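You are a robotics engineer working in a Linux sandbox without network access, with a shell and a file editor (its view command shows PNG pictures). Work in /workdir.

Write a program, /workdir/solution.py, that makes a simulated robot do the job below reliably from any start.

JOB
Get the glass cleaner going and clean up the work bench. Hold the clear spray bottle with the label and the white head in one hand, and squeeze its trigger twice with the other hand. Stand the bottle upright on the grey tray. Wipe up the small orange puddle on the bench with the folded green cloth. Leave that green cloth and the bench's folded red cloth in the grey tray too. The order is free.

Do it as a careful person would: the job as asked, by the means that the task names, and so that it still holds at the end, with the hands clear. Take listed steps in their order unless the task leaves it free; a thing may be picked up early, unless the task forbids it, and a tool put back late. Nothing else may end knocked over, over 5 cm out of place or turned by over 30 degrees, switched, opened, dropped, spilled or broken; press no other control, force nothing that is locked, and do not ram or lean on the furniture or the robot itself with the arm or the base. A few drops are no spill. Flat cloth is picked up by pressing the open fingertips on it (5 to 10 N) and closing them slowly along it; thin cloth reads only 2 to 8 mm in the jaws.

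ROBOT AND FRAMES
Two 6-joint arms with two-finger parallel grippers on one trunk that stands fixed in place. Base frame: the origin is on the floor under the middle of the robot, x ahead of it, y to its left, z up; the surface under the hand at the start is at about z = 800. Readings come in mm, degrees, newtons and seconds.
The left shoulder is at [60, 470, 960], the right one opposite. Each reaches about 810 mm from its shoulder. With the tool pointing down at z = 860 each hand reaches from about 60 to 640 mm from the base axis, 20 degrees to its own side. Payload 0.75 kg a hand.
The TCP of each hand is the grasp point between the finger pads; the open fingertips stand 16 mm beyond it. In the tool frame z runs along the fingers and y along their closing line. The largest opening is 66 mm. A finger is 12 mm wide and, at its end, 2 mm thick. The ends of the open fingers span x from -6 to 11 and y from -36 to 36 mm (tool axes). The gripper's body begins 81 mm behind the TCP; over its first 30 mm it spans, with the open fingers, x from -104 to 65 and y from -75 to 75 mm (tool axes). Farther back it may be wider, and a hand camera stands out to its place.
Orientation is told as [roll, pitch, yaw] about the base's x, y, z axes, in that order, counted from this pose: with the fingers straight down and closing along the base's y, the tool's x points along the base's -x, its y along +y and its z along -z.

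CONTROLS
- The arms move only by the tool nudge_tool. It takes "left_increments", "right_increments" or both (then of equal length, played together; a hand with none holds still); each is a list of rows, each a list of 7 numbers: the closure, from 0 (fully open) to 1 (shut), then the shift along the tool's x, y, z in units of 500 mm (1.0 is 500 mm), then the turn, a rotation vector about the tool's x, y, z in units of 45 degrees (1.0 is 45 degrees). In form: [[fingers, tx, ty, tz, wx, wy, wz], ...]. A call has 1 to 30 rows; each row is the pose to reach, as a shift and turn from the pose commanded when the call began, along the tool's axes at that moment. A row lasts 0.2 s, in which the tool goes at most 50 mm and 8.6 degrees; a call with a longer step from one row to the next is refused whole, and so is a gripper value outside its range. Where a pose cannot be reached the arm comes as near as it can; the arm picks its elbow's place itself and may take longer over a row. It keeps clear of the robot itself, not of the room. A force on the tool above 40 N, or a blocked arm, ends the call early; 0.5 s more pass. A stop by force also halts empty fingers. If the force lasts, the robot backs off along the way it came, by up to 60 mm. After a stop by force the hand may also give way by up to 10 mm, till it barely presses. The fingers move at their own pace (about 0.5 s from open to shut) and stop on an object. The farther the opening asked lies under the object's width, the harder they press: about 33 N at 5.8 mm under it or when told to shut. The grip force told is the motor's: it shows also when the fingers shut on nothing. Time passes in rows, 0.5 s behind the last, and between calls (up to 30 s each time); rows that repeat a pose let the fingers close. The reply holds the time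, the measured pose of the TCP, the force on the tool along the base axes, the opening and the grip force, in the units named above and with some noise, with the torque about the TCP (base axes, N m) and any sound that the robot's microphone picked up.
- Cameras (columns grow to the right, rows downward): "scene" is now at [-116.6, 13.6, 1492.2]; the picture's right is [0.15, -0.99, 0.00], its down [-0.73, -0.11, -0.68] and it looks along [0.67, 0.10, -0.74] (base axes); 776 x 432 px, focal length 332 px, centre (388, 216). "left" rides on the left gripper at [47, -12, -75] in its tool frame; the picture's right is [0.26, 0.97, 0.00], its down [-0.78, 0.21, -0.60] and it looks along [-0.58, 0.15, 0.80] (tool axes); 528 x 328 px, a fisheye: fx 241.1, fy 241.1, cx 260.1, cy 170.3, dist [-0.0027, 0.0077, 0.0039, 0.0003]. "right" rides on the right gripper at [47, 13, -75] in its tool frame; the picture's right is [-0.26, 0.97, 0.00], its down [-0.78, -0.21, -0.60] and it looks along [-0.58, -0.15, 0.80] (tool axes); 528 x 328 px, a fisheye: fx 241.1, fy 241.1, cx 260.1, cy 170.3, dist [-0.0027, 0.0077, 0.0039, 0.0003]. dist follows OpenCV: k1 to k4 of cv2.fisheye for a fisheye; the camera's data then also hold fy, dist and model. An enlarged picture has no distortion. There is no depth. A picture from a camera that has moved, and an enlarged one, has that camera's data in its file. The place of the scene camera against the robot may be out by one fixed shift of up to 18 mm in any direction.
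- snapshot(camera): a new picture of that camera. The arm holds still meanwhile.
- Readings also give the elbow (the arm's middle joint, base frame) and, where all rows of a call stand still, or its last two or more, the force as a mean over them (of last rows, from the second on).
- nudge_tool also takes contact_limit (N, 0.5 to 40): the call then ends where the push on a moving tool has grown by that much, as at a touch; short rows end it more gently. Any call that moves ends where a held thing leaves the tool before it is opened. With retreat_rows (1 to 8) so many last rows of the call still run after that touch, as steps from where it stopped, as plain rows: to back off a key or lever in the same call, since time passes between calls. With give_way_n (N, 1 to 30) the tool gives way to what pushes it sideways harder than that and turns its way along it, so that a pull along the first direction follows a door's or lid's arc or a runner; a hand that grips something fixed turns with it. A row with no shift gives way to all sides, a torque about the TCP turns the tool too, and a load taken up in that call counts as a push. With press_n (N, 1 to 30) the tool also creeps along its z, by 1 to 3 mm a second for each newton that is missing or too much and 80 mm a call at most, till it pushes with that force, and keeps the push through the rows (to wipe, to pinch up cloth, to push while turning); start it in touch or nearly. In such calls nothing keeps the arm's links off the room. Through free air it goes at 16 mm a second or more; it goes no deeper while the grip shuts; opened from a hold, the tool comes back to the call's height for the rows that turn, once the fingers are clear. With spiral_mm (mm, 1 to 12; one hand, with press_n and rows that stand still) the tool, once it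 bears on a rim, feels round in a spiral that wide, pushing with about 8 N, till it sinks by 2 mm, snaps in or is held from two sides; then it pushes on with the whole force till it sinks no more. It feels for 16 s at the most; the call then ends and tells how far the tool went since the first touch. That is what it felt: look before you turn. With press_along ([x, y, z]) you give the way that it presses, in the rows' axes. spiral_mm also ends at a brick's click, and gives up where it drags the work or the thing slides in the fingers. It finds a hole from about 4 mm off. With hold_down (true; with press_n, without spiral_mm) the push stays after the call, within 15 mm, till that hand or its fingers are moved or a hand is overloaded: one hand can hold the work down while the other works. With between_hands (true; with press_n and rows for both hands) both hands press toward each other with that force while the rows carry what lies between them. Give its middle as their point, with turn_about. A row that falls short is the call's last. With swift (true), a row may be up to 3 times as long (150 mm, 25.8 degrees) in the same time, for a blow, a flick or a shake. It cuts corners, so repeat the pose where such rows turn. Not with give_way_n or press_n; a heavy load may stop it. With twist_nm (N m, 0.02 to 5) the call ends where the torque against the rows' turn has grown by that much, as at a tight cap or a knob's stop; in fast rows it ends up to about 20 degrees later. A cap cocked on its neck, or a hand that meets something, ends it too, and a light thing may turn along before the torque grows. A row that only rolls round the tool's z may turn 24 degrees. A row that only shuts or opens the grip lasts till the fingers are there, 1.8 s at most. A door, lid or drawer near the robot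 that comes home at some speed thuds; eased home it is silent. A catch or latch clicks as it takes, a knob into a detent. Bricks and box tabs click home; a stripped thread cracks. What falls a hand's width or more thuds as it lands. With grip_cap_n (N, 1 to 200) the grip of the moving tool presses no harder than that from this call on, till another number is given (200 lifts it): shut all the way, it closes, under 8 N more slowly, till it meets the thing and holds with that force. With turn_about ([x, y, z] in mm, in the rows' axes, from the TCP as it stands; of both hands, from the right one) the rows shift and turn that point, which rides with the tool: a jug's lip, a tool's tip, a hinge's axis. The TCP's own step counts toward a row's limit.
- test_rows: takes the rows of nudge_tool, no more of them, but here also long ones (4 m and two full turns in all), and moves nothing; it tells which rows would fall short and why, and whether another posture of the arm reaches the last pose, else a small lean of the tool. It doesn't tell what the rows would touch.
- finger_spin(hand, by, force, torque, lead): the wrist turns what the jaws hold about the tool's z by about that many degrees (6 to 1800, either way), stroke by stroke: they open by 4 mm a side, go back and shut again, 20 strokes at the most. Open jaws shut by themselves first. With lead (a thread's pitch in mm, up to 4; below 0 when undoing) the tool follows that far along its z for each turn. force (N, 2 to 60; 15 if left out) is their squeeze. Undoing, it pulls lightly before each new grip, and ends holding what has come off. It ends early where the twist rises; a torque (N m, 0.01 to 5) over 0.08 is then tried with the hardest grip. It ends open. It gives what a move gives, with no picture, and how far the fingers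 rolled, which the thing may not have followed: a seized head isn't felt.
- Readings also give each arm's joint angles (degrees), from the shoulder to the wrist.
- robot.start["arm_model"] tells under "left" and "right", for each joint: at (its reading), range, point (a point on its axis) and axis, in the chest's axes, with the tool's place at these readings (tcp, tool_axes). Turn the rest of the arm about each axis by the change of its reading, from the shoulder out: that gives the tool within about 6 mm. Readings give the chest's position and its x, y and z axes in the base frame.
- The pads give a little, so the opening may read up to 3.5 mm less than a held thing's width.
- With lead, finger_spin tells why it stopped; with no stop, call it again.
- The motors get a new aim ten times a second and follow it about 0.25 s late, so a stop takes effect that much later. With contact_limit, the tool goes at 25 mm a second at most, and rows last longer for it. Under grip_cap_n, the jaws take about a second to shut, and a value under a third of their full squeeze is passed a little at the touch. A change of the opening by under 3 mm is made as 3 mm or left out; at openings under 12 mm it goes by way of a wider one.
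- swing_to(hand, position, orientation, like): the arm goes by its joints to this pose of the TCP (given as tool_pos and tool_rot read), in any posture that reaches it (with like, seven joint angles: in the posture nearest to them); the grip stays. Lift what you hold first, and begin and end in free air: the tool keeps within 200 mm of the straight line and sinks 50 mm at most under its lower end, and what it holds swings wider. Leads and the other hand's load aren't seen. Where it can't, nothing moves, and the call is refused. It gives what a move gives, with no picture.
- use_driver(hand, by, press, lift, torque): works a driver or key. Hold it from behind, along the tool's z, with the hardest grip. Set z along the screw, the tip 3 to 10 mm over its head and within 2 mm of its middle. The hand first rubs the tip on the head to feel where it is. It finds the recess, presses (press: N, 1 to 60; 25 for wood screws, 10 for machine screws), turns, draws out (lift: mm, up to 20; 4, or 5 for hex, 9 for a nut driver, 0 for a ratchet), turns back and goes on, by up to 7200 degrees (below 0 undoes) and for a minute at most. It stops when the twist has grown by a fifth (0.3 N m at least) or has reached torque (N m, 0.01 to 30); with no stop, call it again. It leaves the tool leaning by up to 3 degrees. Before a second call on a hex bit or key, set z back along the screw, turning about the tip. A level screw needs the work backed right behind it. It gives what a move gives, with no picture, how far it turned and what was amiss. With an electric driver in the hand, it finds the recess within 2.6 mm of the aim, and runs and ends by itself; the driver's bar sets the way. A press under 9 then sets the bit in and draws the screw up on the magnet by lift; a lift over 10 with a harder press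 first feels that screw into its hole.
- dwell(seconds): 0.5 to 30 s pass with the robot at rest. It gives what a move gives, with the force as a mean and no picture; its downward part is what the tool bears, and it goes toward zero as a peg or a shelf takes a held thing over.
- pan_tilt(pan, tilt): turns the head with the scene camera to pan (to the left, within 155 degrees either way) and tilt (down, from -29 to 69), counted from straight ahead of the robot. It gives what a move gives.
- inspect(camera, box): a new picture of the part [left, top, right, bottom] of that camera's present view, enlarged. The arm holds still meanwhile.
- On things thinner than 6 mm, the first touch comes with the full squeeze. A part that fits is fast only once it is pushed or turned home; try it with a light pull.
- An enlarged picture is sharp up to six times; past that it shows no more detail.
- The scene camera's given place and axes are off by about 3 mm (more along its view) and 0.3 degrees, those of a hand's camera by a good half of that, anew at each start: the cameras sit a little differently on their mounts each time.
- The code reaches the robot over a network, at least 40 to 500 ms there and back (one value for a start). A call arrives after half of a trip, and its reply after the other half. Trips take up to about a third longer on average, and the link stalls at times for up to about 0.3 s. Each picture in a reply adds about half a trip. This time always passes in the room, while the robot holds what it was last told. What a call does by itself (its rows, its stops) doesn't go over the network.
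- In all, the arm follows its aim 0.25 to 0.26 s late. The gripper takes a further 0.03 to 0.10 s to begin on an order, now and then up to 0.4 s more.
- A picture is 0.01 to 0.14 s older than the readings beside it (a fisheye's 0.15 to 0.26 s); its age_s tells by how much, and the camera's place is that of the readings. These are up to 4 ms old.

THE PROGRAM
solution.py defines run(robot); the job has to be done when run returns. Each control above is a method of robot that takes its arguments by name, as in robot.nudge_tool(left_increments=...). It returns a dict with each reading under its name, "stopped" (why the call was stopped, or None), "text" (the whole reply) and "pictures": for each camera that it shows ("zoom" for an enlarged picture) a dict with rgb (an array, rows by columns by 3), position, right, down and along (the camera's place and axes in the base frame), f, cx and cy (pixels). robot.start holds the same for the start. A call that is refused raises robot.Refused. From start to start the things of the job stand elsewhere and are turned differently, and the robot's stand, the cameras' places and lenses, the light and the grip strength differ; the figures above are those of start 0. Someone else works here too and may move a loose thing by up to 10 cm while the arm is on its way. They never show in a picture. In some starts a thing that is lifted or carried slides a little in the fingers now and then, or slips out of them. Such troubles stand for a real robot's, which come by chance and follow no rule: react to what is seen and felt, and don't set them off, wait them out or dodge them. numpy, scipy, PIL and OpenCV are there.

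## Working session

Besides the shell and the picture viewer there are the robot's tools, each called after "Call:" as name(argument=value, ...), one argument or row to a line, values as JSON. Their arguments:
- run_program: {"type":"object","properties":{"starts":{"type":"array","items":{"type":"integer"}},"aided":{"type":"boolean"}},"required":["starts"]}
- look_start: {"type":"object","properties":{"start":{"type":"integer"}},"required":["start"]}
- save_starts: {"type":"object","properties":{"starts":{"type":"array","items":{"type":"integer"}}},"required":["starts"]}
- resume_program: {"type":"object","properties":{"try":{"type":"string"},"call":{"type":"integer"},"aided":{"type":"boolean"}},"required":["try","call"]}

Start 0 reads:
time_s: 0.0
left_tool_pos: [308.8, 173.5, 1075.1]
left_tool_rot: [0.5, 0.3, -0.1]
left_ft_force: [0.6, -0.4, 0.7]
left_wrist_torque: [0.04, 0.01, -0.03]
left_width: 66.0
left_grasp_force: 0.0
left_joint angles: [50.0, 5.9, 0.0, 79.8, 0.0, 94.9, 49.8]
left_elbow: [118.0, 400.9, 1251.9]
right_tool_pos: [368.0, -665.1, 1060.6]
right_tool_rot: [1.1, 1.9, 0.0]
right_ft_force: [0.3, 0.4, -1.4]
right_wrist_torque: [-0.05, -0.02, 0.04]
right_width: 66.0
right_grasp_force: 0.1
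right_joint angles: [-32.3, 2.4, 0.0, 87.0, -0.1, 92.8, -32.3]
right_elbow: [120.9, -507.9, 1257.0]
chest position: [-0.0, -0.0, 960.1]
chest axes: [[1.0, 0.0, 0.0], [0.0, 1.0, 0.0], [0.0, 0.0, 1.0]]
head pan, tilt: [8.5, 47.5]
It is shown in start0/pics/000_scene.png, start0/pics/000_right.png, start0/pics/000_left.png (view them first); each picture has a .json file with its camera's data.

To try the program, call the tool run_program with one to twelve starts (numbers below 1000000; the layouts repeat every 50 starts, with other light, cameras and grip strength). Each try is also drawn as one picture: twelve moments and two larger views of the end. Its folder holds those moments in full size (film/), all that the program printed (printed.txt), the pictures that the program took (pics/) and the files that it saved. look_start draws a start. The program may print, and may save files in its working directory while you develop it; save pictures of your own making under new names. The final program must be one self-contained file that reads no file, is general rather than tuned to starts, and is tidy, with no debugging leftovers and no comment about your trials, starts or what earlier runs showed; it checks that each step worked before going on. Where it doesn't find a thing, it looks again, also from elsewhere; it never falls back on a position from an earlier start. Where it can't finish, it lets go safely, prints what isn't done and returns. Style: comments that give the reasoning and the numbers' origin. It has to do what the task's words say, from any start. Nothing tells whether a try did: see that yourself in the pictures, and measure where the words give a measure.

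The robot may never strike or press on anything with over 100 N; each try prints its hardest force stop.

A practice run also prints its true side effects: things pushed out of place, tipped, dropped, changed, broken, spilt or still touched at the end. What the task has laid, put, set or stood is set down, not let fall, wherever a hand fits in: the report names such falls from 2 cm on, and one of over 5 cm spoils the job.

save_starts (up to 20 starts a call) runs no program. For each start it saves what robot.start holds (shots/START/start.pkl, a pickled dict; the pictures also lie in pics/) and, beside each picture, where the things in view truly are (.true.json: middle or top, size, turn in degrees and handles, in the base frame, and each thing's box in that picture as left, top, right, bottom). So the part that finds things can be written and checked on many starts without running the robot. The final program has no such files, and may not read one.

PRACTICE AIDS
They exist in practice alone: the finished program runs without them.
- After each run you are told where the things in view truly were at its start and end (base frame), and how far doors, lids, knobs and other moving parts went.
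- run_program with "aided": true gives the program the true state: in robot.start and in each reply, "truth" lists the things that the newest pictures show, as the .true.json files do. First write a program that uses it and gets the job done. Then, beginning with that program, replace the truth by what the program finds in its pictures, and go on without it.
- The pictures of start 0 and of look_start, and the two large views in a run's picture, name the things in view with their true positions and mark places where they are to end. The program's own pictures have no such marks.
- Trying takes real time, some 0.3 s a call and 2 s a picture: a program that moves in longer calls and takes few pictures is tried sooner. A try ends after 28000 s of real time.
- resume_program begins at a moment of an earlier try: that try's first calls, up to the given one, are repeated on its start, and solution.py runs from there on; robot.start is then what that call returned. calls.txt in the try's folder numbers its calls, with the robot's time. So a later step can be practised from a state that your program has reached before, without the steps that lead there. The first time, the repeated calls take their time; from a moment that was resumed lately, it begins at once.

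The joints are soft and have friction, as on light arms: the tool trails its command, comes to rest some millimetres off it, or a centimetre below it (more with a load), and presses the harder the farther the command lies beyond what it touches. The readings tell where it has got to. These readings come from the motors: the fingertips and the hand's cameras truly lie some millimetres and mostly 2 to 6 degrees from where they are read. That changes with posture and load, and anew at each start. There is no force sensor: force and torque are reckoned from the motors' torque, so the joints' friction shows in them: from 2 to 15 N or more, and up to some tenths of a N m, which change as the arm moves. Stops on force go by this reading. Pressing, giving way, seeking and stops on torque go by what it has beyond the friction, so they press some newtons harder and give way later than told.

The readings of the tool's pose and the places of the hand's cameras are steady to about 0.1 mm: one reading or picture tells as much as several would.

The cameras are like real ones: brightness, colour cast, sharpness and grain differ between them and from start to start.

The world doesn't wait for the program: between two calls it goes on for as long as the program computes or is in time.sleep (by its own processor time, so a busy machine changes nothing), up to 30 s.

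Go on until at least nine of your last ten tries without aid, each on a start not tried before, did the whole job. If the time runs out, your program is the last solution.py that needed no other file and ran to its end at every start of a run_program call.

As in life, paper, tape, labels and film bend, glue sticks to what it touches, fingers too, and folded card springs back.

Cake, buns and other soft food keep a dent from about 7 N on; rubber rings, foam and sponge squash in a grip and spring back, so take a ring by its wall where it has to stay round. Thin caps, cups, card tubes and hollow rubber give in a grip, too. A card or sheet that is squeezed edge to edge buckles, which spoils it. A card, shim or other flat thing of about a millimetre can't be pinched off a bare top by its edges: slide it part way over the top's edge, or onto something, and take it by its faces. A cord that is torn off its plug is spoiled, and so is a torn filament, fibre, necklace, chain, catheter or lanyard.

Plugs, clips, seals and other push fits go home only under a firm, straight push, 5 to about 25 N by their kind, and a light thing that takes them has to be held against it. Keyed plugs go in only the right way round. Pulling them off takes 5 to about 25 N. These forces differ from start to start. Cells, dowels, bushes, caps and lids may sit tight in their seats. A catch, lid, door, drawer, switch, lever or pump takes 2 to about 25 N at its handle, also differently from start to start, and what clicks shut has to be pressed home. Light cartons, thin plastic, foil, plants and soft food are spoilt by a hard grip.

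```bash
cd /workdir; ls -laR . | head -50; cat start0/pics/*.json; nproc; free -g; python3 -c "import cv2,numpy,scipy,sys;print(cv2.__version__,numpy.__version__,scipy.__version__,sys.version)"; pip list 2>/dev/null
```

```text
.:
total 16
drwxr-xr-x  4 agent agent 4096 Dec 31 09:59 .
drwxr-xr-x 22 root  root  4096 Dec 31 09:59 ..
drwxr-xr-x  2 agent agent 4096 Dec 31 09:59 pics
drwxr-xr-x  3 agent agent 4096 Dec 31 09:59 start0

./pics:
total 8
drwxr-xr-x 2 agent agent 4096 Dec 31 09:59 .
drwxr-xr-x 4 agent agent 4096 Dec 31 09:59 ..

./start0:
total 12
drwxr-xr-x 3 agent agent 4096 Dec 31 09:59 .
drwxr-xr-x 4 agent agent 4096 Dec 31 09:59 ..
drwxr-xr-x 2 agent agent 4096 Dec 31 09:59 pics

./start0/pics:
total 892
drwxr-xr-x 2 agent agent   4096 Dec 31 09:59 .
drwxr-xr-x 3 agent agent   4096 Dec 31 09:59 ..
-rw-r--r-- 1 agent agent    272 Jan  1  1970 000_left.json
-rw-r--r-- 1 agent agent 241175 Jan  1  1970 000_left.png
-rw-r--r-- 1 agent agent    273 Jan  1  1970 000_right.json
-rw-r--r-- 1 agent agent 199683 Jan  1  1970 000_right.png
-rw-r--r-- 1 agent agent    194 Jan  1  1970 000_scene.json
-rw-r--r-- 1 agent agent 448936 Jan  1  1970 000_scene.png
{"position": [261.3, 160.2, 1151.2], "right": [-0.2524, 0.9676, 0.0097], "down": [0.7801, 0.1976, 0.5936], "along": [0.5726, 0.1574, -0.8046], "f": 241.1, "cx": 260.1, "cy": 170.3, "fy": 241.1, "dist": [-0.0027, 0.0077, 0.0039, 0.0003], "model": "fisheye", "age_s": 0.203}{"position": [323.1, -654.3, 1137.6], "right": [0.2582, 0.966, 0.0103], "down": [0.7944, -0.2184, 0.5669], "along": [0.5499, -0.1381, -0.8237], "f": 241.1, "cx": 260.1, "cy": 170.3, "fy": 241.1, "dist": [-0.0027, 0.0077, 0.0039, 0.0003], "model": "fisheye", "age_s": 0.209}{"position": [-116.6, 13.6, 1492.2], "right": [0.1482, -0.989, 0.0], "down": [-0.7293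, -0.1093, -0.6754], "along": [0.668, 0.1001, -0.7374], "f": 332.5, "cx": 388.0, "cy": 216.0, "age_s": 0.032}2
               total        used        free      shared  buff/cache   available
Mem:               3           0           3           0           0           3
Swap:              0           0           0
4.12.0 2.3.5 1.16.1 3.13.15 (main, Aug  5 2026, 12:25:43) [GCC 15.3.0]
```

View /workdir/start0/pics/000_scene.png

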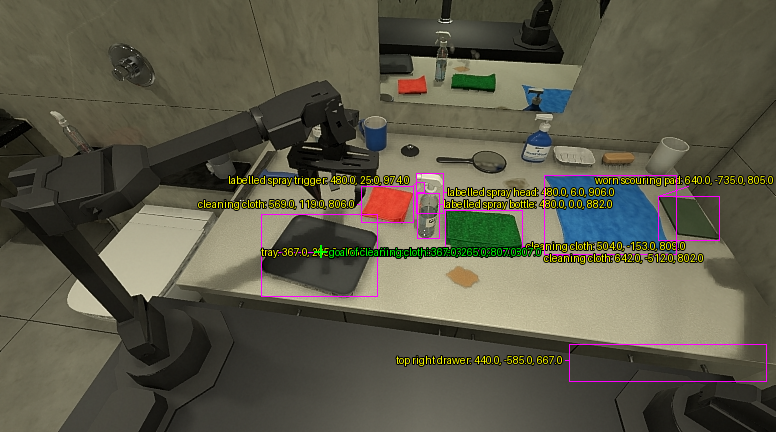

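View /workdir/start0/pics/000_right.png

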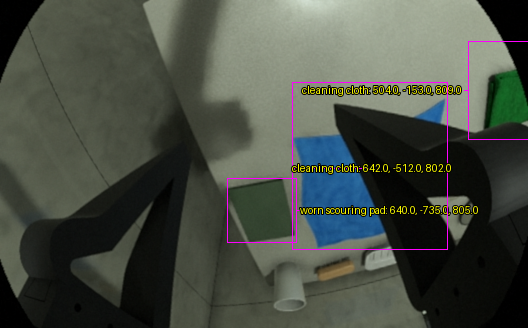

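View /workdir/start0/pics/000_left.png

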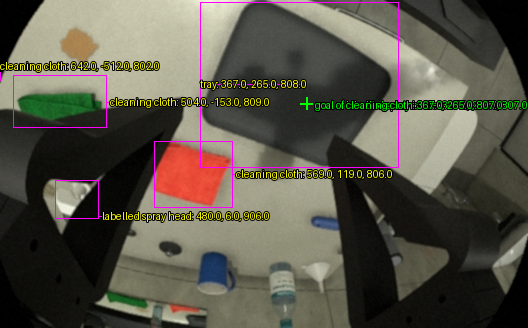

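Call:
save_starts(
  starts=[0,1,2,3,4,5,6,7,8,9,10,11,12,13,14,15,16,17,18,19],
)

```text
shots/0: start.pkl, pics/000_scene.true.json, pics/000_right.true.json, pics/000_left.true.json
shots/1: start.pkl, pics/000_scene.true.json, pics/000_right.true.json, pics/000_left.true.json
shots/2: start.pkl, pics/000_scene.true.json, pics/000_right.true.json, pics/000_left.true.json
shots/3: start.pkl, pics/000_scene.true.json, pics/000_right.true.json, pics/000_left.true.json
shots/4: start.pkl, pics/000_scene.true.json, pics/000_right.true.json, pics/000_left.true.json
shots/5: start.pkl, pics/000_scene.true.json, pics/000_right.true.json, pics/000_left.true.json
shots/6: start.pkl, pics/000_scene.true.json, pics/000_right.true.json, pics/000_left.true.json
shots/7: start.pkl, pics/000_scene.true.json, pics/000_right.true.json, pics/000_left.true.json
shots/8: start.pkl, pics/000_scene.true.json, pics/000_right.true.json, pics/000_left.true.json
shots/9: start.pkl, pics/000_scene.true.json, pics/000_right.true.json, pics/000_left.true.json
shots/10: start.pkl, pics/000_scene.true.json, pics/000_right.true.json, pics/000_left.true.json
shots/11: start.pkl, pics/000_scene.true.json, pics/000_right.true.json, pics/000_left.true.json
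shots/12: start.pkl, pics/000_scene.true.json, pics/000_right.true.json, pics/000_left.true.json
shots/13: start.pkl, pics/000_scene.true.json, pics/000_right.true.json, pics/000_left.true.json
shots/14: start.pkl, pics/000_scene.true.json, pics/000_right.true.json, pics/000_left.true.json
shots/15: start.pkl, pics/000_scene.true.json, pics/000_right.true.json, pics/000_left.true.json
shots/16: start.pkl, pics/000_scene.true.json, pics/000_right.true.json, pics/000_left.true.json
shots/17: start.pkl, pics/000_scene.true.json, pics/000_right.true.json, pics/000_left.true.json
shots/18: start.pkl, pics/000_scene.true.json, pics/000_right.true.json, pics/000_left.true.json
shots/19: start.pkl, pics/000_scene.true.json, pics/000_right.true.json, pics/000_left.true.json
```

```bash
cd /workdir; cat shots/0/pics/000_scene.true.json; echo; python3 -c "
import pickle,pprint
d=pickle.load(open('shots/0/start.pkl','rb'))
for k,v in d.items():
    if k=='pictures':
        for c,p in v.items(): print(c,{a:(b.shape if a=='rgb' else b) for a,b in p.items()})
    else: print(k,':',v)
"; ls shots/0/pics
```

```text
{"time_s": 0.0, "things": [{"name": "labelled spray bottle", "centre": [480.0, 0.0, 882.0], "size": [48.0, 47.0, 164.0], "yaw": -90.0, "tilt": 0, "foot_top_z": [800.0, 964.0], "box": [417, 193, 439, 238]}, {"name": "labelled spray trigger", "centre": [480.0, 25.0, 974.0], "handles": [[480.0, 31.0, 966.0]], "moves": "turns", "axis": [-1.0, 0.0, 0.0], "pivot": [480.0, 21.0, 991.0], "now": -0.0, "shut_open": [0.0, 22.0], "box": [416, 182, 424, 192]}, {"name": "tray", "centre": [367.0, 265.0, 808.0], "size": [255.0, 205.0, 16.0], "yaw": -100.0, "tilt": 0, "foot_top_z": [800.0, 816.0], "box": [261, 214, 377, 296]}, {"name": "cleaning cloth", "centre": [504.0, -153.0, 809.0], "corners":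 [[566.0, -244.0, 805.0], [561.0, -54.0, 802.0], [429.0, -69.0, 810.0], [447.0, -249.0, 820.0]], "top_z": 829.0, "own_corners": [[445.0, -54.0, 802.0], [444.0, -70.0, 807.0], [429.0, -69.0, 810.0], [454.0, -58.0, 816.0]], "lies_open": 0.29, "box": [445, 210, 522, 250]}, {"name": "cleaning cloth", "centre": [569.0, 119.0, 806.0], "corners": [[642.0, 172.0, 803.0], [516.0, 191.0, 802.0], [499.0, 70.0, 818.0], [621.0, 50.0, 801.0]], "top_z": 827.0, "own_corners": [[516.0, 191.0, 802.0], [512.0, 180.0, 802.0], [512.0, 182.0, 806.0], [521.0, 189.0, 807.0]], "lies_open": 0.27, "box": [361, 186, 413, 222]}, {"name": "labelled spray head", "centre": [480.0, 6.0, 906.0], "size": [64.0, 28.0, 197.0], "yaw": -90.0, "tilt": 0, "foot_top_z": [808.0, 1005.0], "box": [416, 173, 443, 213]}, {"name": "worn scouring pad", "centre": [640.0, -735.0, 805.0], "corners": [[716.0, -688.0, 805.0], [568.0, -683.0, 805.0], [564.0, -782.0, 805.0], [712.0, -787.0, 804.0]], "top_z": 809.0, "box": [658, 196, 719, 240]}, {"name": "cleaning cloth", "centre": [642.0, -512.0, 802.0], "corners": [[784.0, -646.0, 804.0], [770.0, -364.0, 801.0], [482.0, -368.0, 801.0], [497.0, -650.0, 801.0]], "top_z": 805.0, "own_corners": [[482.0, -368.0, 801.0], [497.0, -650.0, 801.0], [784.0, -646.0, 804.0], [770.0, -364.0, 801.0]], "lies_open": 1.0, "box": [544, 175, 676, 254]}, {"name": "top right drawer", "centre": [440.0, -585.0, 667.0], "handles": [[216.0, -585.0, 706.0]], "moves": "slides", "axis": [-1.0, 0.0, 0.0], "now": 0.0, "shut_open": [0.0, 400.0], "box": [569, 344, 766, 381]}]}
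stopped : None
text : time_s: 0.0
left_tool_pos: [308.8, 173.5, 1075.1]
left_tool_rot: [0.5, 0.3, -0.1]
left_ft_force: [0.6, -0.4, 0.7]
left_wrist_torque: [0.04, 0.01, -0.03]
left_width: 66.0
left_grasp_force: 0.0
left_joint angles: [50.0, 5.9, 0.0, 79.8, 0.0, 94.9, 49.8]
left_elbow: [118.0, 400.9, 1251.9]
right_tool_pos: [368.0, -665.1, 1060.6]
right_tool_rot: [1.1, 1.9, 0.0]
right_ft_force: [0.3, 0.4, -1.4]
right_wrist_torque: [-0.05, -0.02, 0.04]
right_width: 66.0
right_grasp_force: 0.1
right_joint angles: [-32.3, 2.4, 0.0, 87.0, -0.1, 92.8, -32.3]
right_elbow: [120.9, -507.9, 1257.0]
chest position: [-0.0, -0.0, 960.1]
chest axes: [[1.0, 0.0, 0.0], [0.0, 1.0, 0.0], [0.0, 0.0, 1.0]]
head pan, tilt: [8.5, 47.5]
time_s : 0.0
left_tool_pos : [308.8, 173.5, 1075.1]
left_tool_rot : [0.5, 0.3, -0.1]
left_ft_force : [0.6, -0.4, 0.7]
left_wrist_torque : [0.04, 0.01, -0.03]
left_width : 66.0
left_grasp_force : 0.0
left_joint angles : [50.0, 5.9, 0.0, 79.8, 0.0, 94.9, 49.8]
left_elbow : [118.0, 400.9, 1251.9]
right_tool_pos : [368.0, -665.1, 1060.6]
right_tool_rot : [1.1, 1.9, 0.0]
right_ft_force : [0.3, 0.4, -1.4]
right_wrist_torque : [-0.05, -0.02, 0.04]
right_width : 66.0
right_grasp_force : 0.1
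right_joint angles : [-32.3, 2.4, 0.0, 87.0, -0.1, 92.8, -32.3]
right_elbow : [120.9, -507.9, 1257.0]
chest position : [-0.0, -0.0, 960.1]
chest axes : [[1.0, 0.0, 0.0], [0.0, 1.0, 0.0], [0.0, 0.0, 1.0]]
head pan, tilt : [8.5, 47.5]
scene {'position': array([-116.6,   13.6, 1492.2]), 'right': array([ 0.1482, -0.989 ,  0.    ]), 'down': array([-0.7293, -0.1093, -0.6754]), 'along': array([ 0.668 ,  0.1001, -0.7374]), 'f': 332.5, 'cx': 388.0, 'cy': 216.0, 'age_s': 0.032, 'rgb': (432, 776, 3)}
right {'position': array([ 323.1, -654.3, 1137.6]), 'right': array([0.2582, 0.966 , 0.0103]), 'down': array([ 0.7944, -0.2184,  0.5669]), 'along': array([ 0.5499, -0.1381, -0.8237]), 'f': 241.1, 'cx': 260.1, 'cy': 170.3, 'fy': 241.1, 'dist': array([-0.0027,  0.0077,  0.0039,  0.0003]), 'model': 'fisheye', 'age_s': 0.209, 'rgb': (328, 528, 3)}
left {'position': array([ 261.3,  160.2, 1151.2]), 'right': array([-0.2524,  0.9676,  0.0097]), 'down': array([0.7801, 0.1976, 0.5936]), 'along': array([ 0.5726,  0.1574, -0.8046]), 'f': 241.1, 'cx': 260.1, 'cy': 170.3, 'fy': 241.1, 'dist': array([-0.0027,  0.0077,  0.0039,  0.0003]), 'model': 'fisheye', 'age_s': 0.203, 'rgb': (328, 528, 3)}
arm_model : {'left': {'at': [50.02, 5.89, 0.0, 79.8, -0.01, 94.92, 49.83], 'range': [[-175.0, 175.0], [-104.0, 70.0], [0.0, 0.0], [2.0, 178.0], [-175.0, 175.0], [-105.0, 126.0], [-175.0, 175.0]], 'point': [[60.0, 470.0, -48.0], [60.0, 470.0, 0.0], [60.0, 470.0, 0.0], [117.9, 401.0, 292.3], [246.0, 248.2, 307.3], [310.1, 171.8, 314.9], [309.4, 172.6, 210.1]], 'axis': [[0.0, 0.0, -1.0], [0.7663, 0.6425, 0.0], [0.0, 0.0, 0.0], [0.7663, 0.6425, 0.0], [-0.6407, 0.7641, -0.0752], [0.7663, 0.6425, 0.0001], [0.0067, -0.0081, 0.9999]], 'slides': [False, False, False, False, False, False, False], 'tcp': [308.8, 173.4, 115.1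], 'tool_axes': [[-1.0, 0.0025, 0.0059], [0.0026, 1.0, 0.0081], [-0.0059, 0.0081, -1.0]]}, 'right': {'at': [-32.29, 2.4, 0.0, 87.03, -0.1, 92.76, -32.29], 'range': [[-175.0, 175.0], [-104.0, 70.0], [0.0, 0.0], [2.0, 178.0], [-175.0, 175.0], [-105.0, 126.0], [-175.0, 175.0]], 'point': [[60.0, -470.0, -48.1], [60.0, -470.0, 0.0], [60.0, -470.0, 0.0], [120.9, -508.5, 297.2], [290.0, -615.3, 299.2], [374.5, -668.8, 300.2], [371.0, -666.8, 195.6]], 'axis': [[0.0, 0.0, 1.0], [0.5343, 0.8453, 0.0], [0.0, 0.0, 0.0], [0.5343, 0.8453, 0.0], [0.8453, -0.5342, 0.01], [0.5343, 0.8453, -0.0018], [-0.0333, 0.0189, -0.9993]], 'slides': [False, False, False, False, False, False, False], 'tcp': [367.9, -665.0, 100.6], 'tool_axes': [[-0.9995, 0.0006, 0.0325], [0.0012, 0.9998, 0.0189], [-0.0325, 0.0189, -0.9993]]}}
000_left.json
000_left.png
000_left.true.json
000_right.json
000_right.png
000_right.true.json
000_scene.json
000_scene.png
000_scene.true.json
```

```bash
cd /workdir; mkdir -p tmp dev; cat > dev/mont.py <<'E'
import sys,cv2,numpy as np
def mont(files,out,cols=2,scale=1.0,labels=None):
    ims=[cv2.imread(f) if isinstance(f,str) else f for f in files]
    ims=[cv2.resize(i,None,fx=scale,fy=scale,interpolation=cv2.INTER_AREA if scale<1 else cv2.INTER_CUBIC) for i in ims]
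    h=max(i.shape[0] for i in ims);w=max(i.shape[1] for i in ims)
    rows=(len(ims)+cols-1)//cols
    M=np.zeros((rows*h,cols*w,3),np.uint8)
    for k,i in enumerate(ims):
        r,c=divmod(k,cols)
        M[r*h:r*h+i.shape[0],c*w:c*w+i.shape[1]]=i
        t=labels[k] if labels else (files[k][-34:] if isinstance(files[k],str) else str(k))
        cv2.putText(M,t,(c*w+3,r*h+12),0,0.42,(0,255,255),1)
    cv2.imwrite(out,M)
if __name__=='__main__':
    mont(sys.argv[4:],sys.argv[1],int(sys.argv[2]),float(sys.argv[3]))
E
python3 dev/mont.py tmp/a.png 2 1 shots/{0,1,2,3,4,5}/pics/000_scene.png;python3 dev/mont.py tmp/b.png 2 1 shots/{6,7,8,9,10,11}/pics/000_scene.png; python3 dev/mont.py tmp/c.png 2 1 shots/{12,13,14,15,16,17,18,19}/pics/000_scene.png
```

```text
(no output)
```

View /workdir/tmp/a.png

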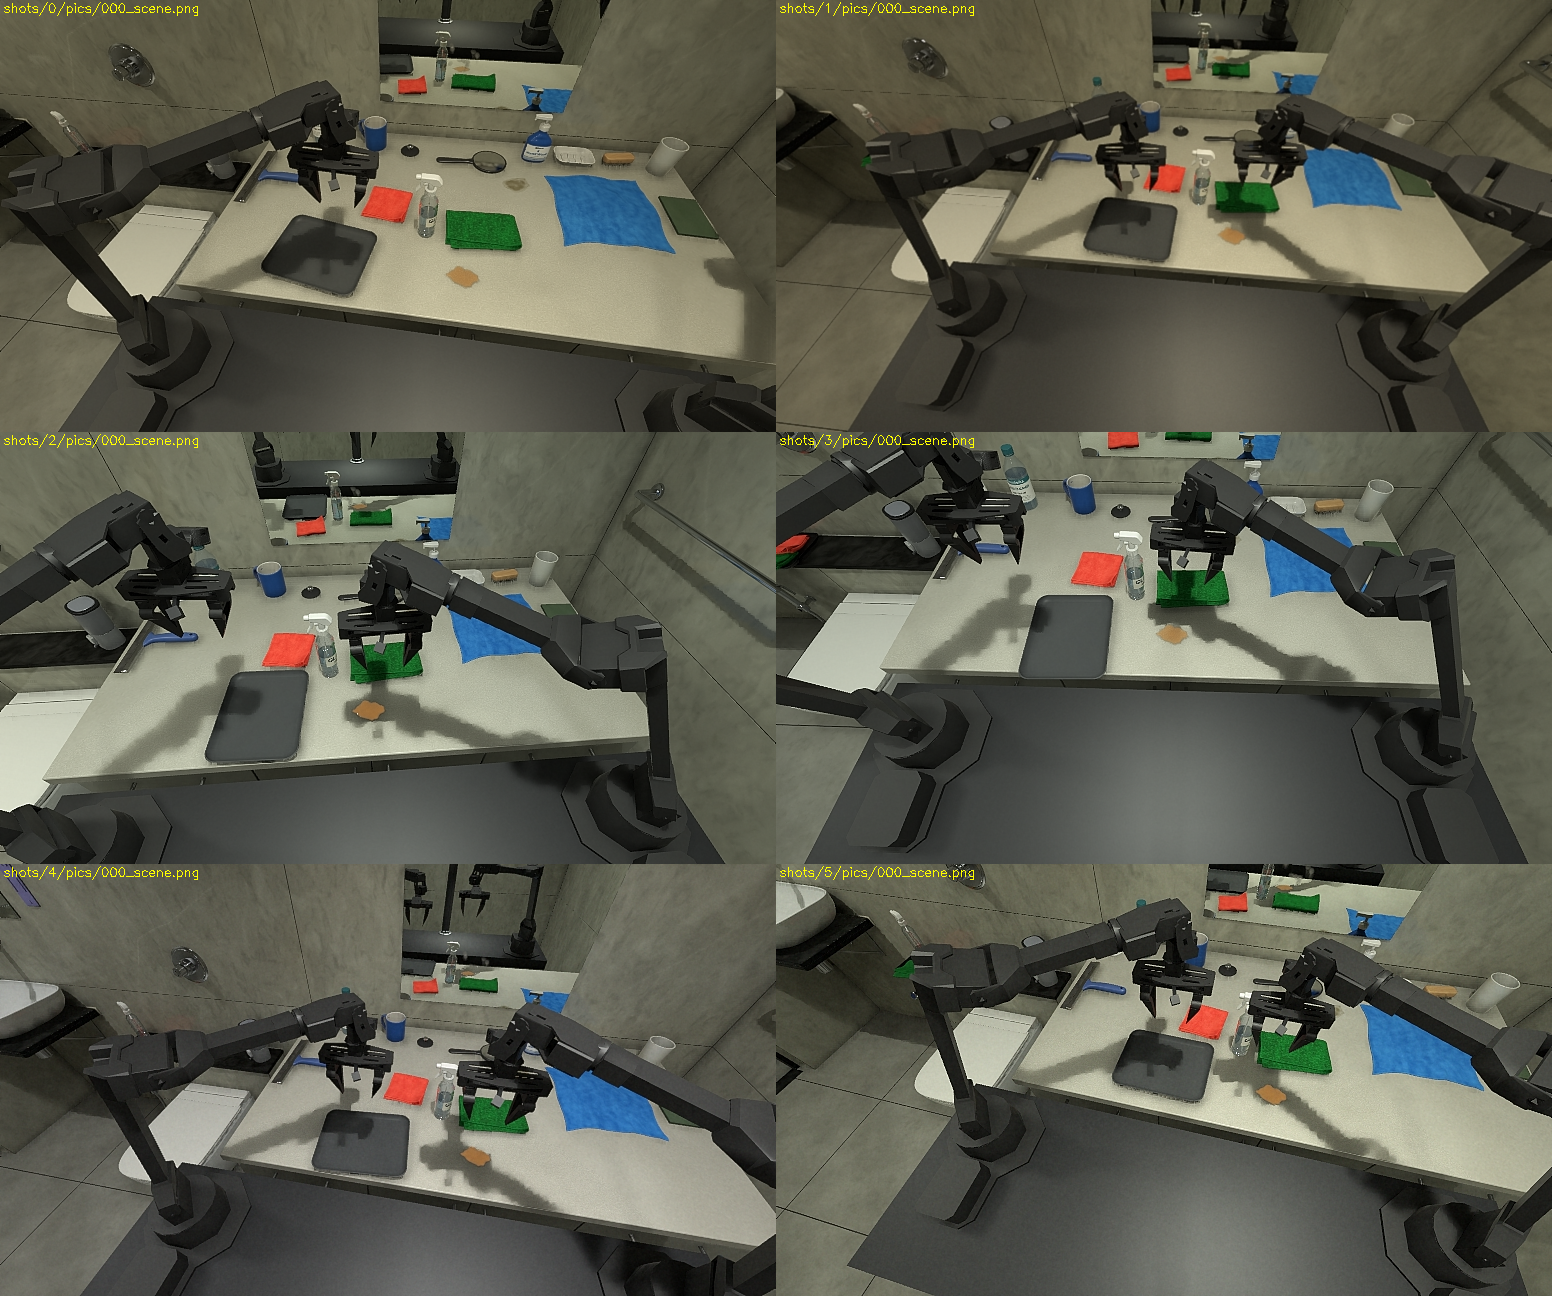

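View /workdir/tmp/b.png

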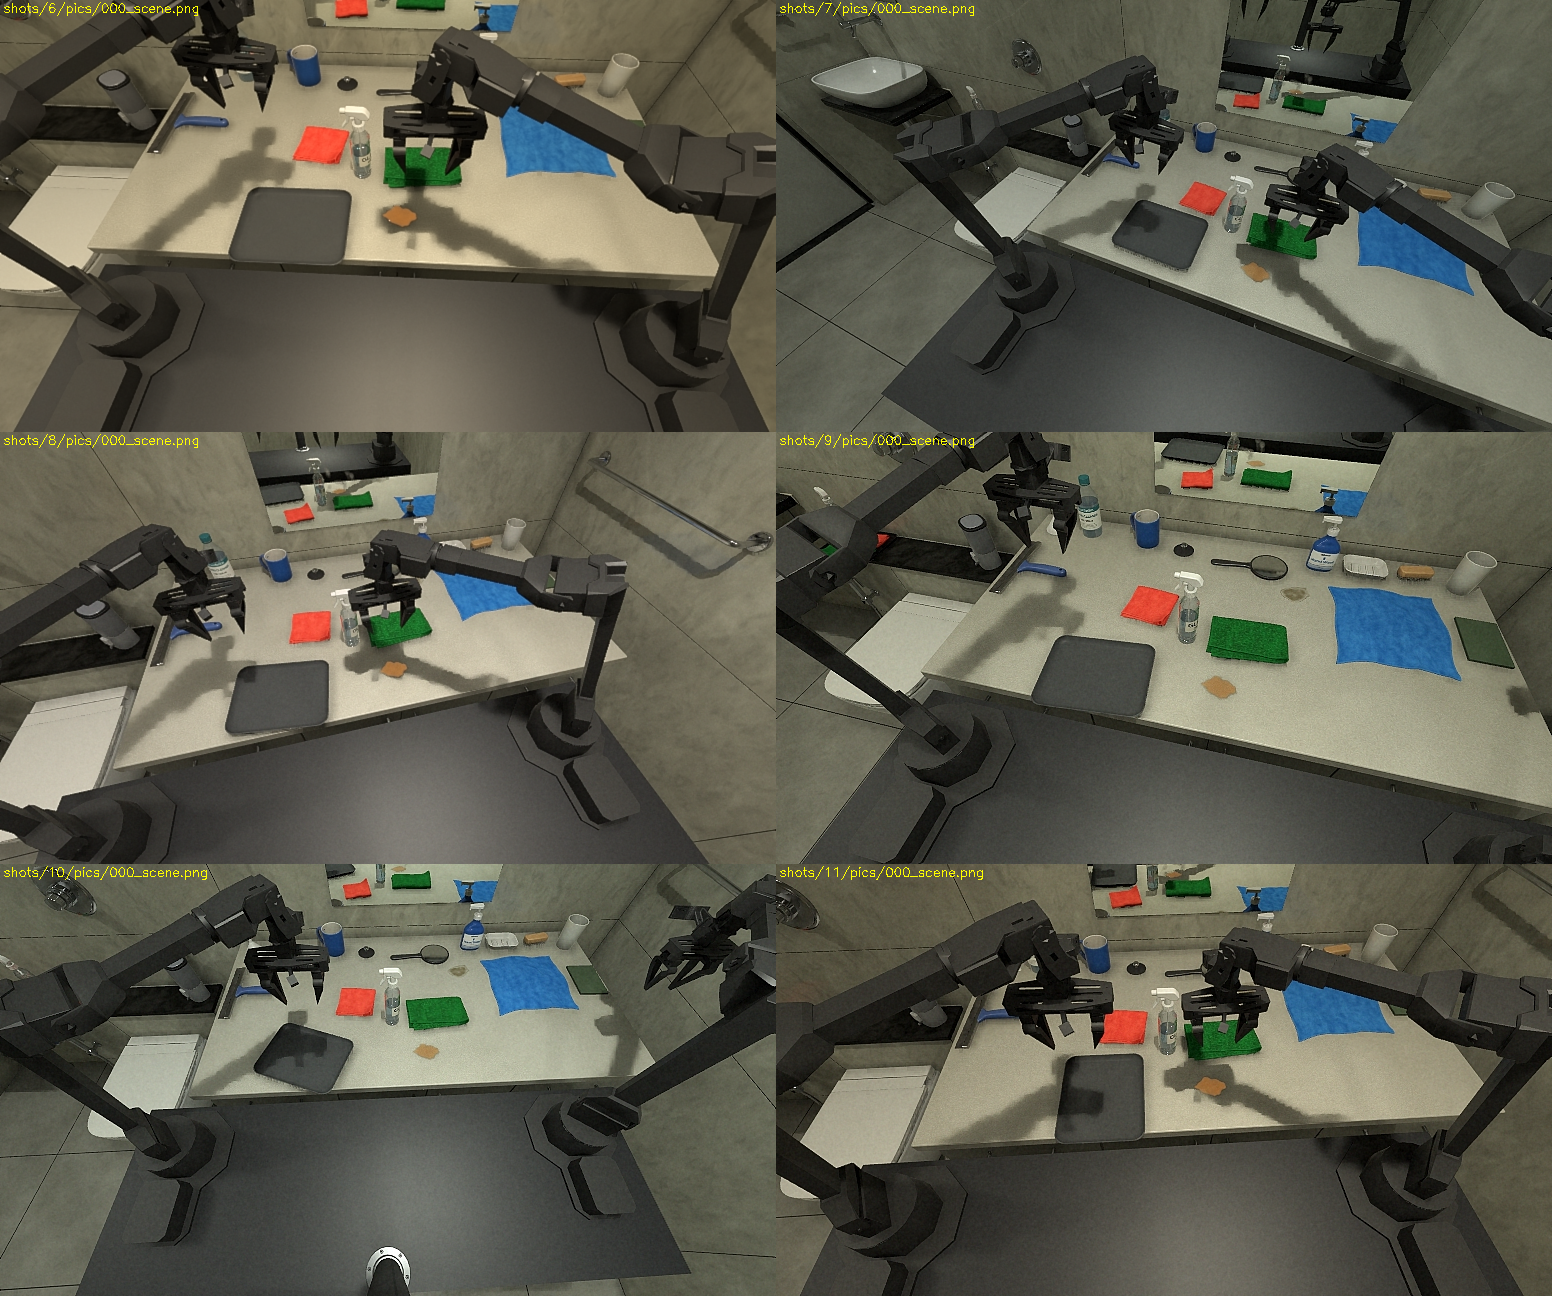

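View /workdir/tmp/c.png

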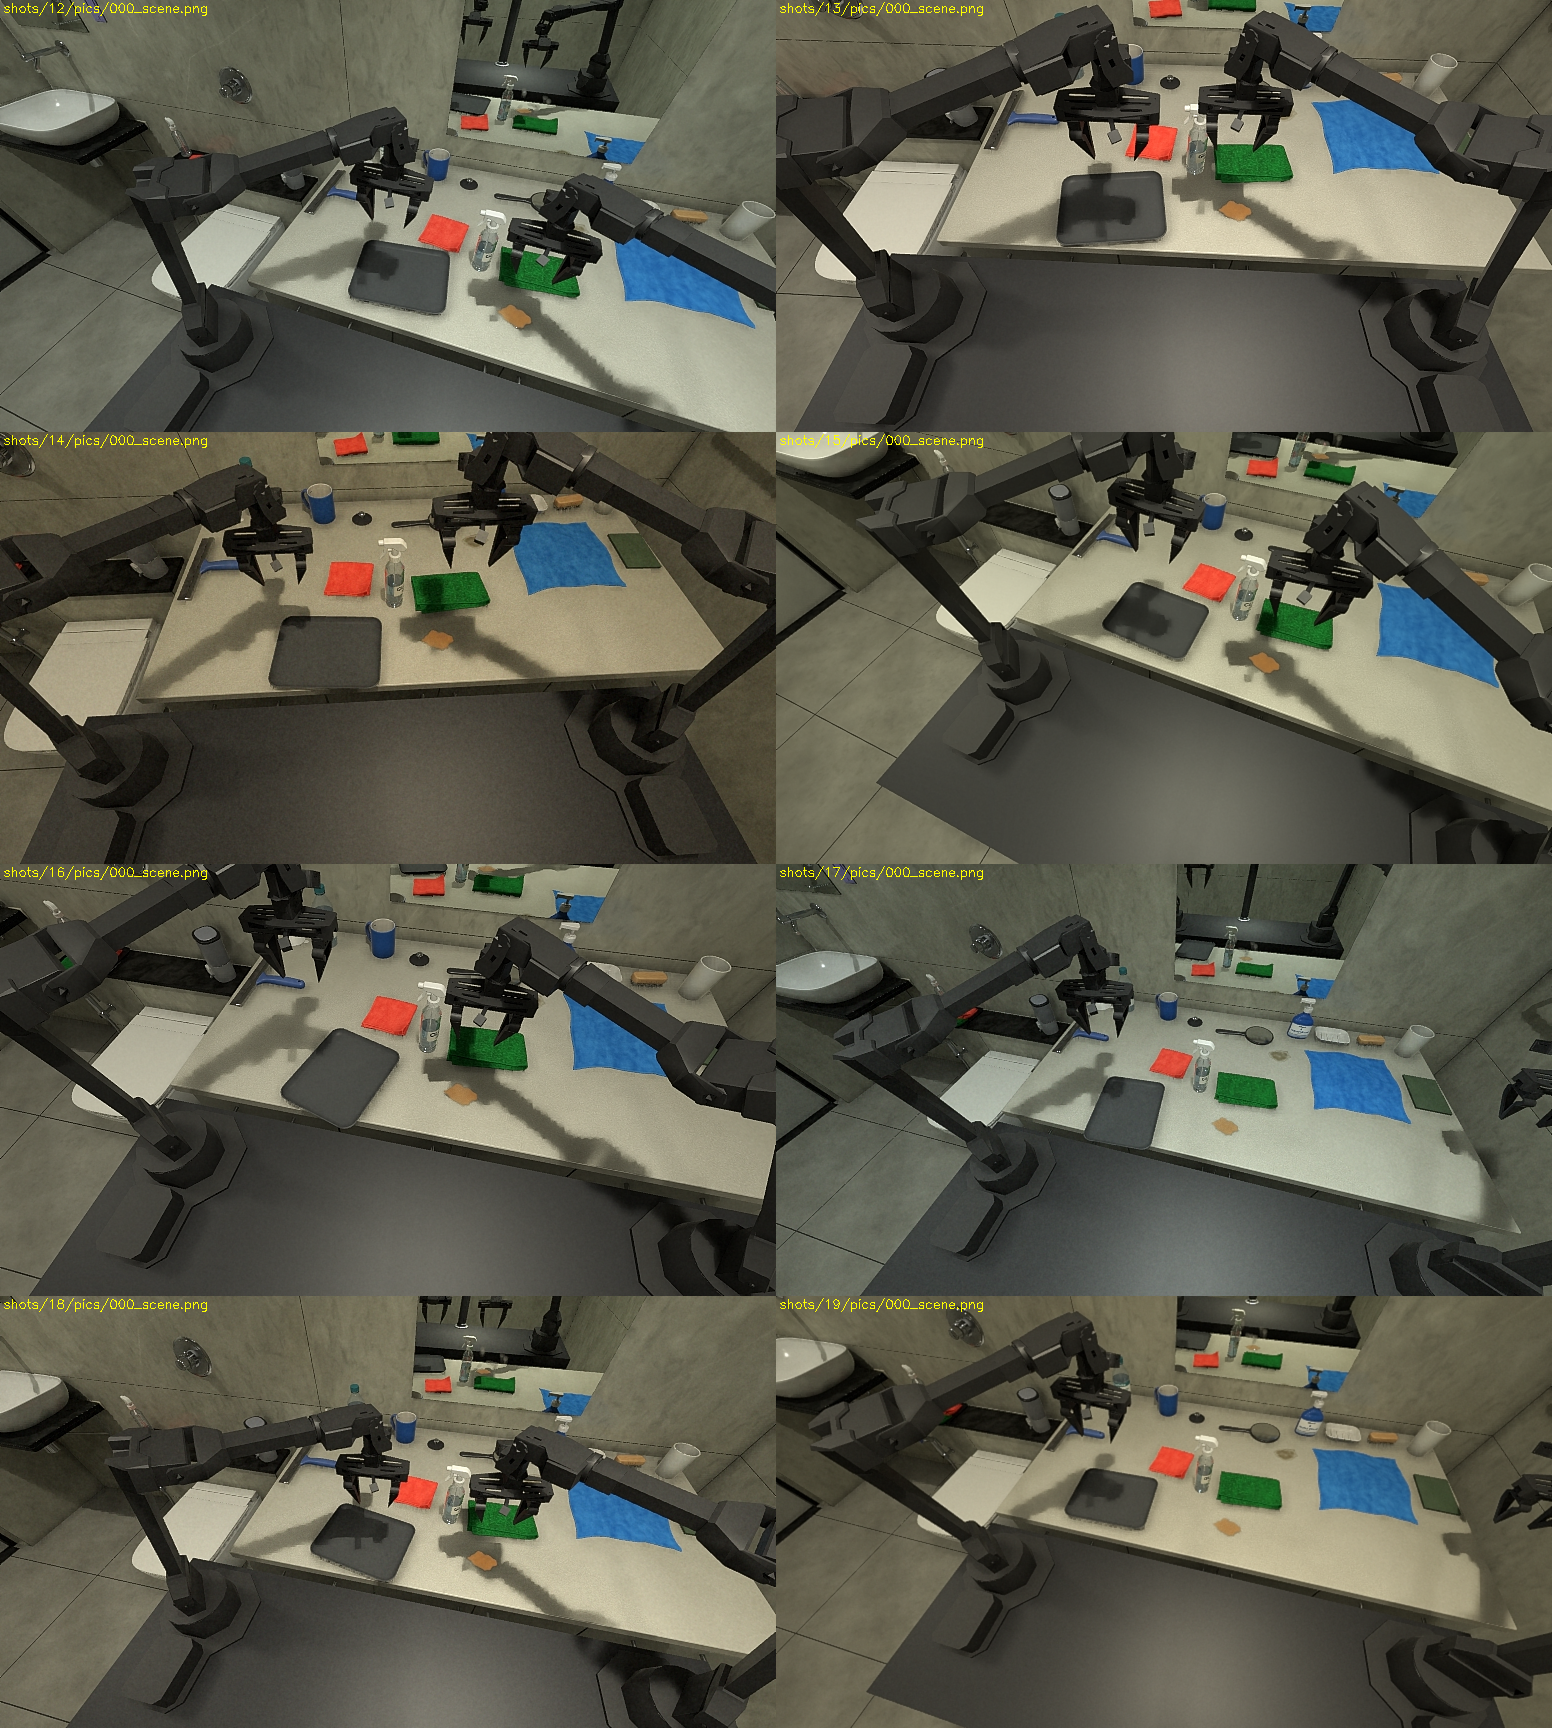

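```bash
cd /workdir; cat > dev/tab.py <<'E'
import json,pickle,sys,glob,numpy as np
for s in sorted(int(p.split('/')[1]) for p in glob.glob('shots/*')):
    T={}
    for c in ['left','right','scene']:
        for t in json.load(open(f'shots/{s}/pics/000_{c}.true.json'))['things']:
            T[(t['name'],tuple(t['centre']))]=t
    d=pickle.load(open(f'shots/{s}/start.pkl','rb'))
    o=f'{s:2d}'
    for (n,c),t in sorted(T.items()):
        c=[int(x) for x in c]
        if n=='labelled spray bottle': o+=f" B{c} y{t['yaw']:.0f} {t['size']}"
        if n=='tray': o+=f" T{c} y{t['yaw']:.0f} {t['size'][:2]}"
        if n=='cleaning cloth' and t.get('lies_open',1)<.6 and abs(c[1])<400: o+=f" C{c}"
    print(o)
    print('     ',d['left_tool_pos'],d['right_tool_pos'],d['right_tool_rot'],d['pictures']['scene']['position'],d['pictures']['scene']['f'],d['head pan, tilt'],d['chest position'])
print(set(n for n,c in T))
E
python3 dev/tab.py
```

```text
 0 C[504, -153, 809] C[569, 119, 806] B[480, 0, 882] y-90 [48.0, 47.0, 164.0] T[367, 265, 808] y-100 [255.0, 205.0]
      [308.8, 173.5, 1075.1] [368.0, -665.1, 1060.6] [1.1, 1.9, 0.0] [-116.6   13.6 1492.2] 332.5 [8.5, 47.5] [-0.0, -0.0, 960.1]
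 1 C[504, -203, 809] C[569, 69, 806] B[480, -50, 882] y-90 [48.0, 47.0, 164.0] T[347, 148, 808] y-94 [255.0, 205.0]
      [333.2, 118.4, 1011.7] [374.5, -184.7, 1012.1] [-0.3, 0.6, 0.1] [-122.5    7.9 1483.7] 275.0 [5.3, 53.1] [0.2, -0.1, 960.1]
 2 C[504, -53, 809] C[569, 219, 806] B[480, 100, 882] y-90 [48.0, 47.0, 164.0] T[358, 259, 808] y178 [255.0, 205.0]
      [314.9, 275.6, 1127.5] [287.9, -36.4, 1057.1] [-0.7, 0.4, 0.1] [-114.6   -7.6 1494.2] 333.8 [-4.7, 46.3] [-0.0, -0.0, 960.2]
 3 C[504, -53, 809] C[569, 219, 806] B[480, 100, 882] y-90 [48.0, 47.0, 164.0] T[334, 257, 808] y2 [255.0, 205.0]
      [312.2, 316.9, 1087.9] [352.8, -33.9, 1009.5] [-0.8, 0.5, 0.1] [-127.9    2.3 1477.4] 328.4 [1.7, 57.5] [-0.0, 0.3, 959.8]
 4 C[504, -203, 809] C[569, 69, 806] B[480, -50, 882] y-90 [48.0, 47.0, 164.0] T[338, 163, 808] y94 [255.0, 205.0]
      [319.5, 152.2, 1039.5] [267.2, -114.2, 1077.9] [-0.6, 0.3, 0.0] [-113.8   16.6 1497.4] 290.6 [10.1, 44.3] [0.1, -0.0, 960.1]
 5 C[504, -203, 809] C[569, 69, 806] B[480, -50, 882] y-90 [48.0, 47.0, 164.0] T[375, 148, 808] y-91 [255.0, 205.0]
      [332.7, 121.4, 1045.2] [338.8, -101.5, 1011.5] [-0.6, 0.3, 0.1] [-127.8   19.6 1479.9] 306.1 [13.9, 55.7] [0.0, 0.1, 960.1]
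 6 C[504, -53, 809] C[569, 219, 806] B[480, 100, 882] y-90 [48.0, 47.0, 164.0] T[308, 243, 808] y90 [255.0, 205.0]
      [378.1, 287.9, 1094.9] [286.6, -45.6, 1053.0] [-0.8, 0.4, 0.0] [-125.8    4.3 1479.6] 354.8 [3.1, 55.9] [-0.0, 0.2, 960.2]
 7 C[504, -103, 809] C[569, 169, 806] B[480, 50, 882] y-90 [48.0, 47.0, 164.0] T[373, 246, 808] y-92 [255.0, 205.0]
      [324.5, 264.8, 1108.0] [343.7, -84.6, 1010.9] [-0.6, 0.4, 0.0] [-123.7   34.4 1490.5] 283.3 [22.5, 48.6] [-0.0, -0.2, 960.0]
 8 C[504, -203, 809] C[569, 69, 806] B[480, -50, 882] y-90 [48.0, 47.0, 164.0] T[333, 165, 808] y83 [255.0, 205.0]
      [359.6, 213.7, 1052.1] [333.0, -120.9, 1011.3] [-0.7, 0.4, 0.1] [-122.6  -20.3 1486.1] 296.3 [-13.5, 51.5] [0.1, -0.1, 959.9]
 9 C[504, -53, 809] C[569, 219, 806] B[480, 100, 882] y-90 [48.0, 47.0, 164.0] T[314, 283, 808] y95 [255.0, 205.0]
      [365.5, 349.6, 1125.2] [393.3, -612.6, 1001.6] [0.8, 1.9, 0.0] [-121.4   20.3 1487.5] 359.0 [13.3, 50.6] [-0.1, -0.1, 960.1]
10 C[504, -203, 809] C[569, 69, 806] B[480, -50, 882] y-90 [48.0, 47.0, 164.0] T[343, 224, 808] y68 [255.0, 205.0]
      [315.7, 159.9, 1073.1] [346.5, -694.4, 1042.7] [1.1, 1.6, 0.0] [-132.2   -3.8 1473.3] 268.7 [-2.9, 60.5] [-0.0, 0.0, 959.9]
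11 C[504, -203, 809] C[569, 69, 806] B[480, -50, 882] y-90 [48.0, 47.0, 164.0] T[333, 119, 808] y-1 [255.0, 205.0]
      [261.5, 126.9, 1088.2] [323.5, -143.9, 1011.8] [-0.5, 0.4, 0.0] [-124.1   -5.2 1481.6] 332.4 [-3.6, 54.5] [0.1, -0.1, 959.7]
12 C[504, -203, 809] C[569, 69, 806] B[480, -50, 882] y-90 [48.0, 47.0, 164.0] T[376, 151, 808] y96 [255.0, 205.0]
      [314.5, 163.4, 1082.8] [327.8, -133.5, 1011.8] [-0.6, 0.4, 0.1] [-116.7   29.5 1497.9] 311.3 [18.1, 44.1] [-0.0, -0.2, 960.0]
13 C[504, -203, 809] C[569, 69, 806] B[480, -50, 882] y-90 [48.0, 47.0, 164.0] T[341, 151, 808] y97 [255.0, 205.0]
      [271.0, 104.1, 1075.1] [338.3, -104.1, 1039.4] [-0.7, 0.5, 0.1] [-126.9    3.8 1478.4] 338.1 [2.7, 56.7] [-0.1, 0.1, 959.9]
14 C[504, -203, 809] C[569, 69, 806] B[480, -50, 882] y-90 [48.0, 47.0, 164.0] T[327, 119, 808] y86 [255.0, 205.0]
      [372.6, 189.6, 1011.1] [312.5, -167.5, 1097.9] [-0.4, 0.3, 0.1] [-126.7   -4.9 1478.7] 338.1 [-3.5, 56.5] [0.1, -0.2, 959.7]
15 C[504, -103, 809] C[569, 169, 806] B[480, 50, 882] y-90 [48.0, 47.0, 164.0] T[372, 264, 808] y86 [255.0, 205.0]
      [277.3, 220.9, 1129.8] [286.3, -45.1, 1065.7] [-0.6, 0.4, 0.1] [-132.5   30.8 1479. ] 308.3 [22.4, 56.4] [0.1, -0.2, 960.0]
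16 C[504, -103, 809] C[569, 169, 806] B[480, 50, 882] y-90 [48.0, 47.0, 164.0] T[341, 240, 808] y-17 [255.0, 205.0]
      [345.5, 283.9, 1106.7] [350.7, -50.9, 1009.9] [-0.7, 0.3, -0.1] [-125.6   17.8 1481.8] 346.1 [12.3, 54.4] [-0.1, 0.2, 960.1]
17 C[504, -103, 809] C[569, 169, 806] B[480, 50, 882] y-90 [48.0, 47.0, 164.0] T[327, 256, 808] y-176 [255.0, 205.0]
      [316.0, 274.5, 1133.6] [380.2, -642.8, 1026.4] [1.0, 1.9, -0.1] [-119.3   22.5 1490.9] 267.0 [14.4, 48.4] [-0.2, -0.1, 960.0]
18 C[504, -203, 809] C[569, 69, 806] B[480, -50, 882] y-90 [48.0, 47.0, 164.0] T[345, 184, 808] y79 [255.0, 205.0]
      [325.0, 141.5, 1011.9] [326.2, -136.8, 1011.8] [-0.5, 0.5, 0.0] [-119.1   18.4 1490. ] 295.0 [11.8, 48.9] [0.1, 0.0, 959.9]
19 C[504, -103, 809] C[569, 169, 806] B[480, 50, 882] y-90 [48.0, 47.0, 164.0] T[368, 312, 808] y91 [255.0, 205.0]
      [311.1, 279.3, 1103.2] [384.3, -631.8, 1000.4] [1.0, 1.9, 0.0] [-126.2   20.5 1481.9] 278.3 [14.2, 54.3] [-0.0, -0.0, 959.9]
{'labelled spray bottle', 'worn scouring pad', 'tray', 'labelled spray head', 'labelled spray trigger', 'cleaning cloth', 'top right drawer'}
```

```bash
cd /workdir; cat > solution.py <<'E'
import numpy as np, json, time
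from scipy.spatial.transform import Rotation as Rot
R0=np.diag([-1.,1,-1])
def proj(c,p):
    d=np.array(p,float)-c['position']; z=d@c['along']
    return c['cx']+c['f']*(d@c['right'])/z, c['cy']+c['f']*(d@c['down'])/z
def run(robot):
    s=robot.start
    print(s.keys())
    print(json.dumps(s.get('truth')))
    t=time.time()
    n=8
    r=robot.nudge_tool(left_increments=[[0,0,300/500*(i+1)/n,0,0,0,0] for i in range(n)])
    print(time.time()-t, r.keys(), r['pictures'].keys()); print(r['text'])
    t=time.time();r=robot.snapshot(camera='scene');print(time.time()-t);print(r['text'])
    c=r['pictures']['scene']
    for p,h in (([480,0,900],42),([480,0,975],20),([504,-153,810],45),([569,119,810],40),([345,-90,800],30),([367,265,808],70)):
        u,v=proj(c,p)
        t=time.time();r=robot.inspect(camera='scene',box=[int(u-h),int(v-h),int(u+h),int(v+h)]);print(time.time()-t)
        z=r['pictures']['zoom'];print({k:(v.shape if k=='rgb' else v) for k,v in z.items()})
    print(r['text'])
    r=robot.test_rows(left_increments=[[0,-1.5,0,0,0,0,0]]);print(r)
E
```

```text
(no output)
```

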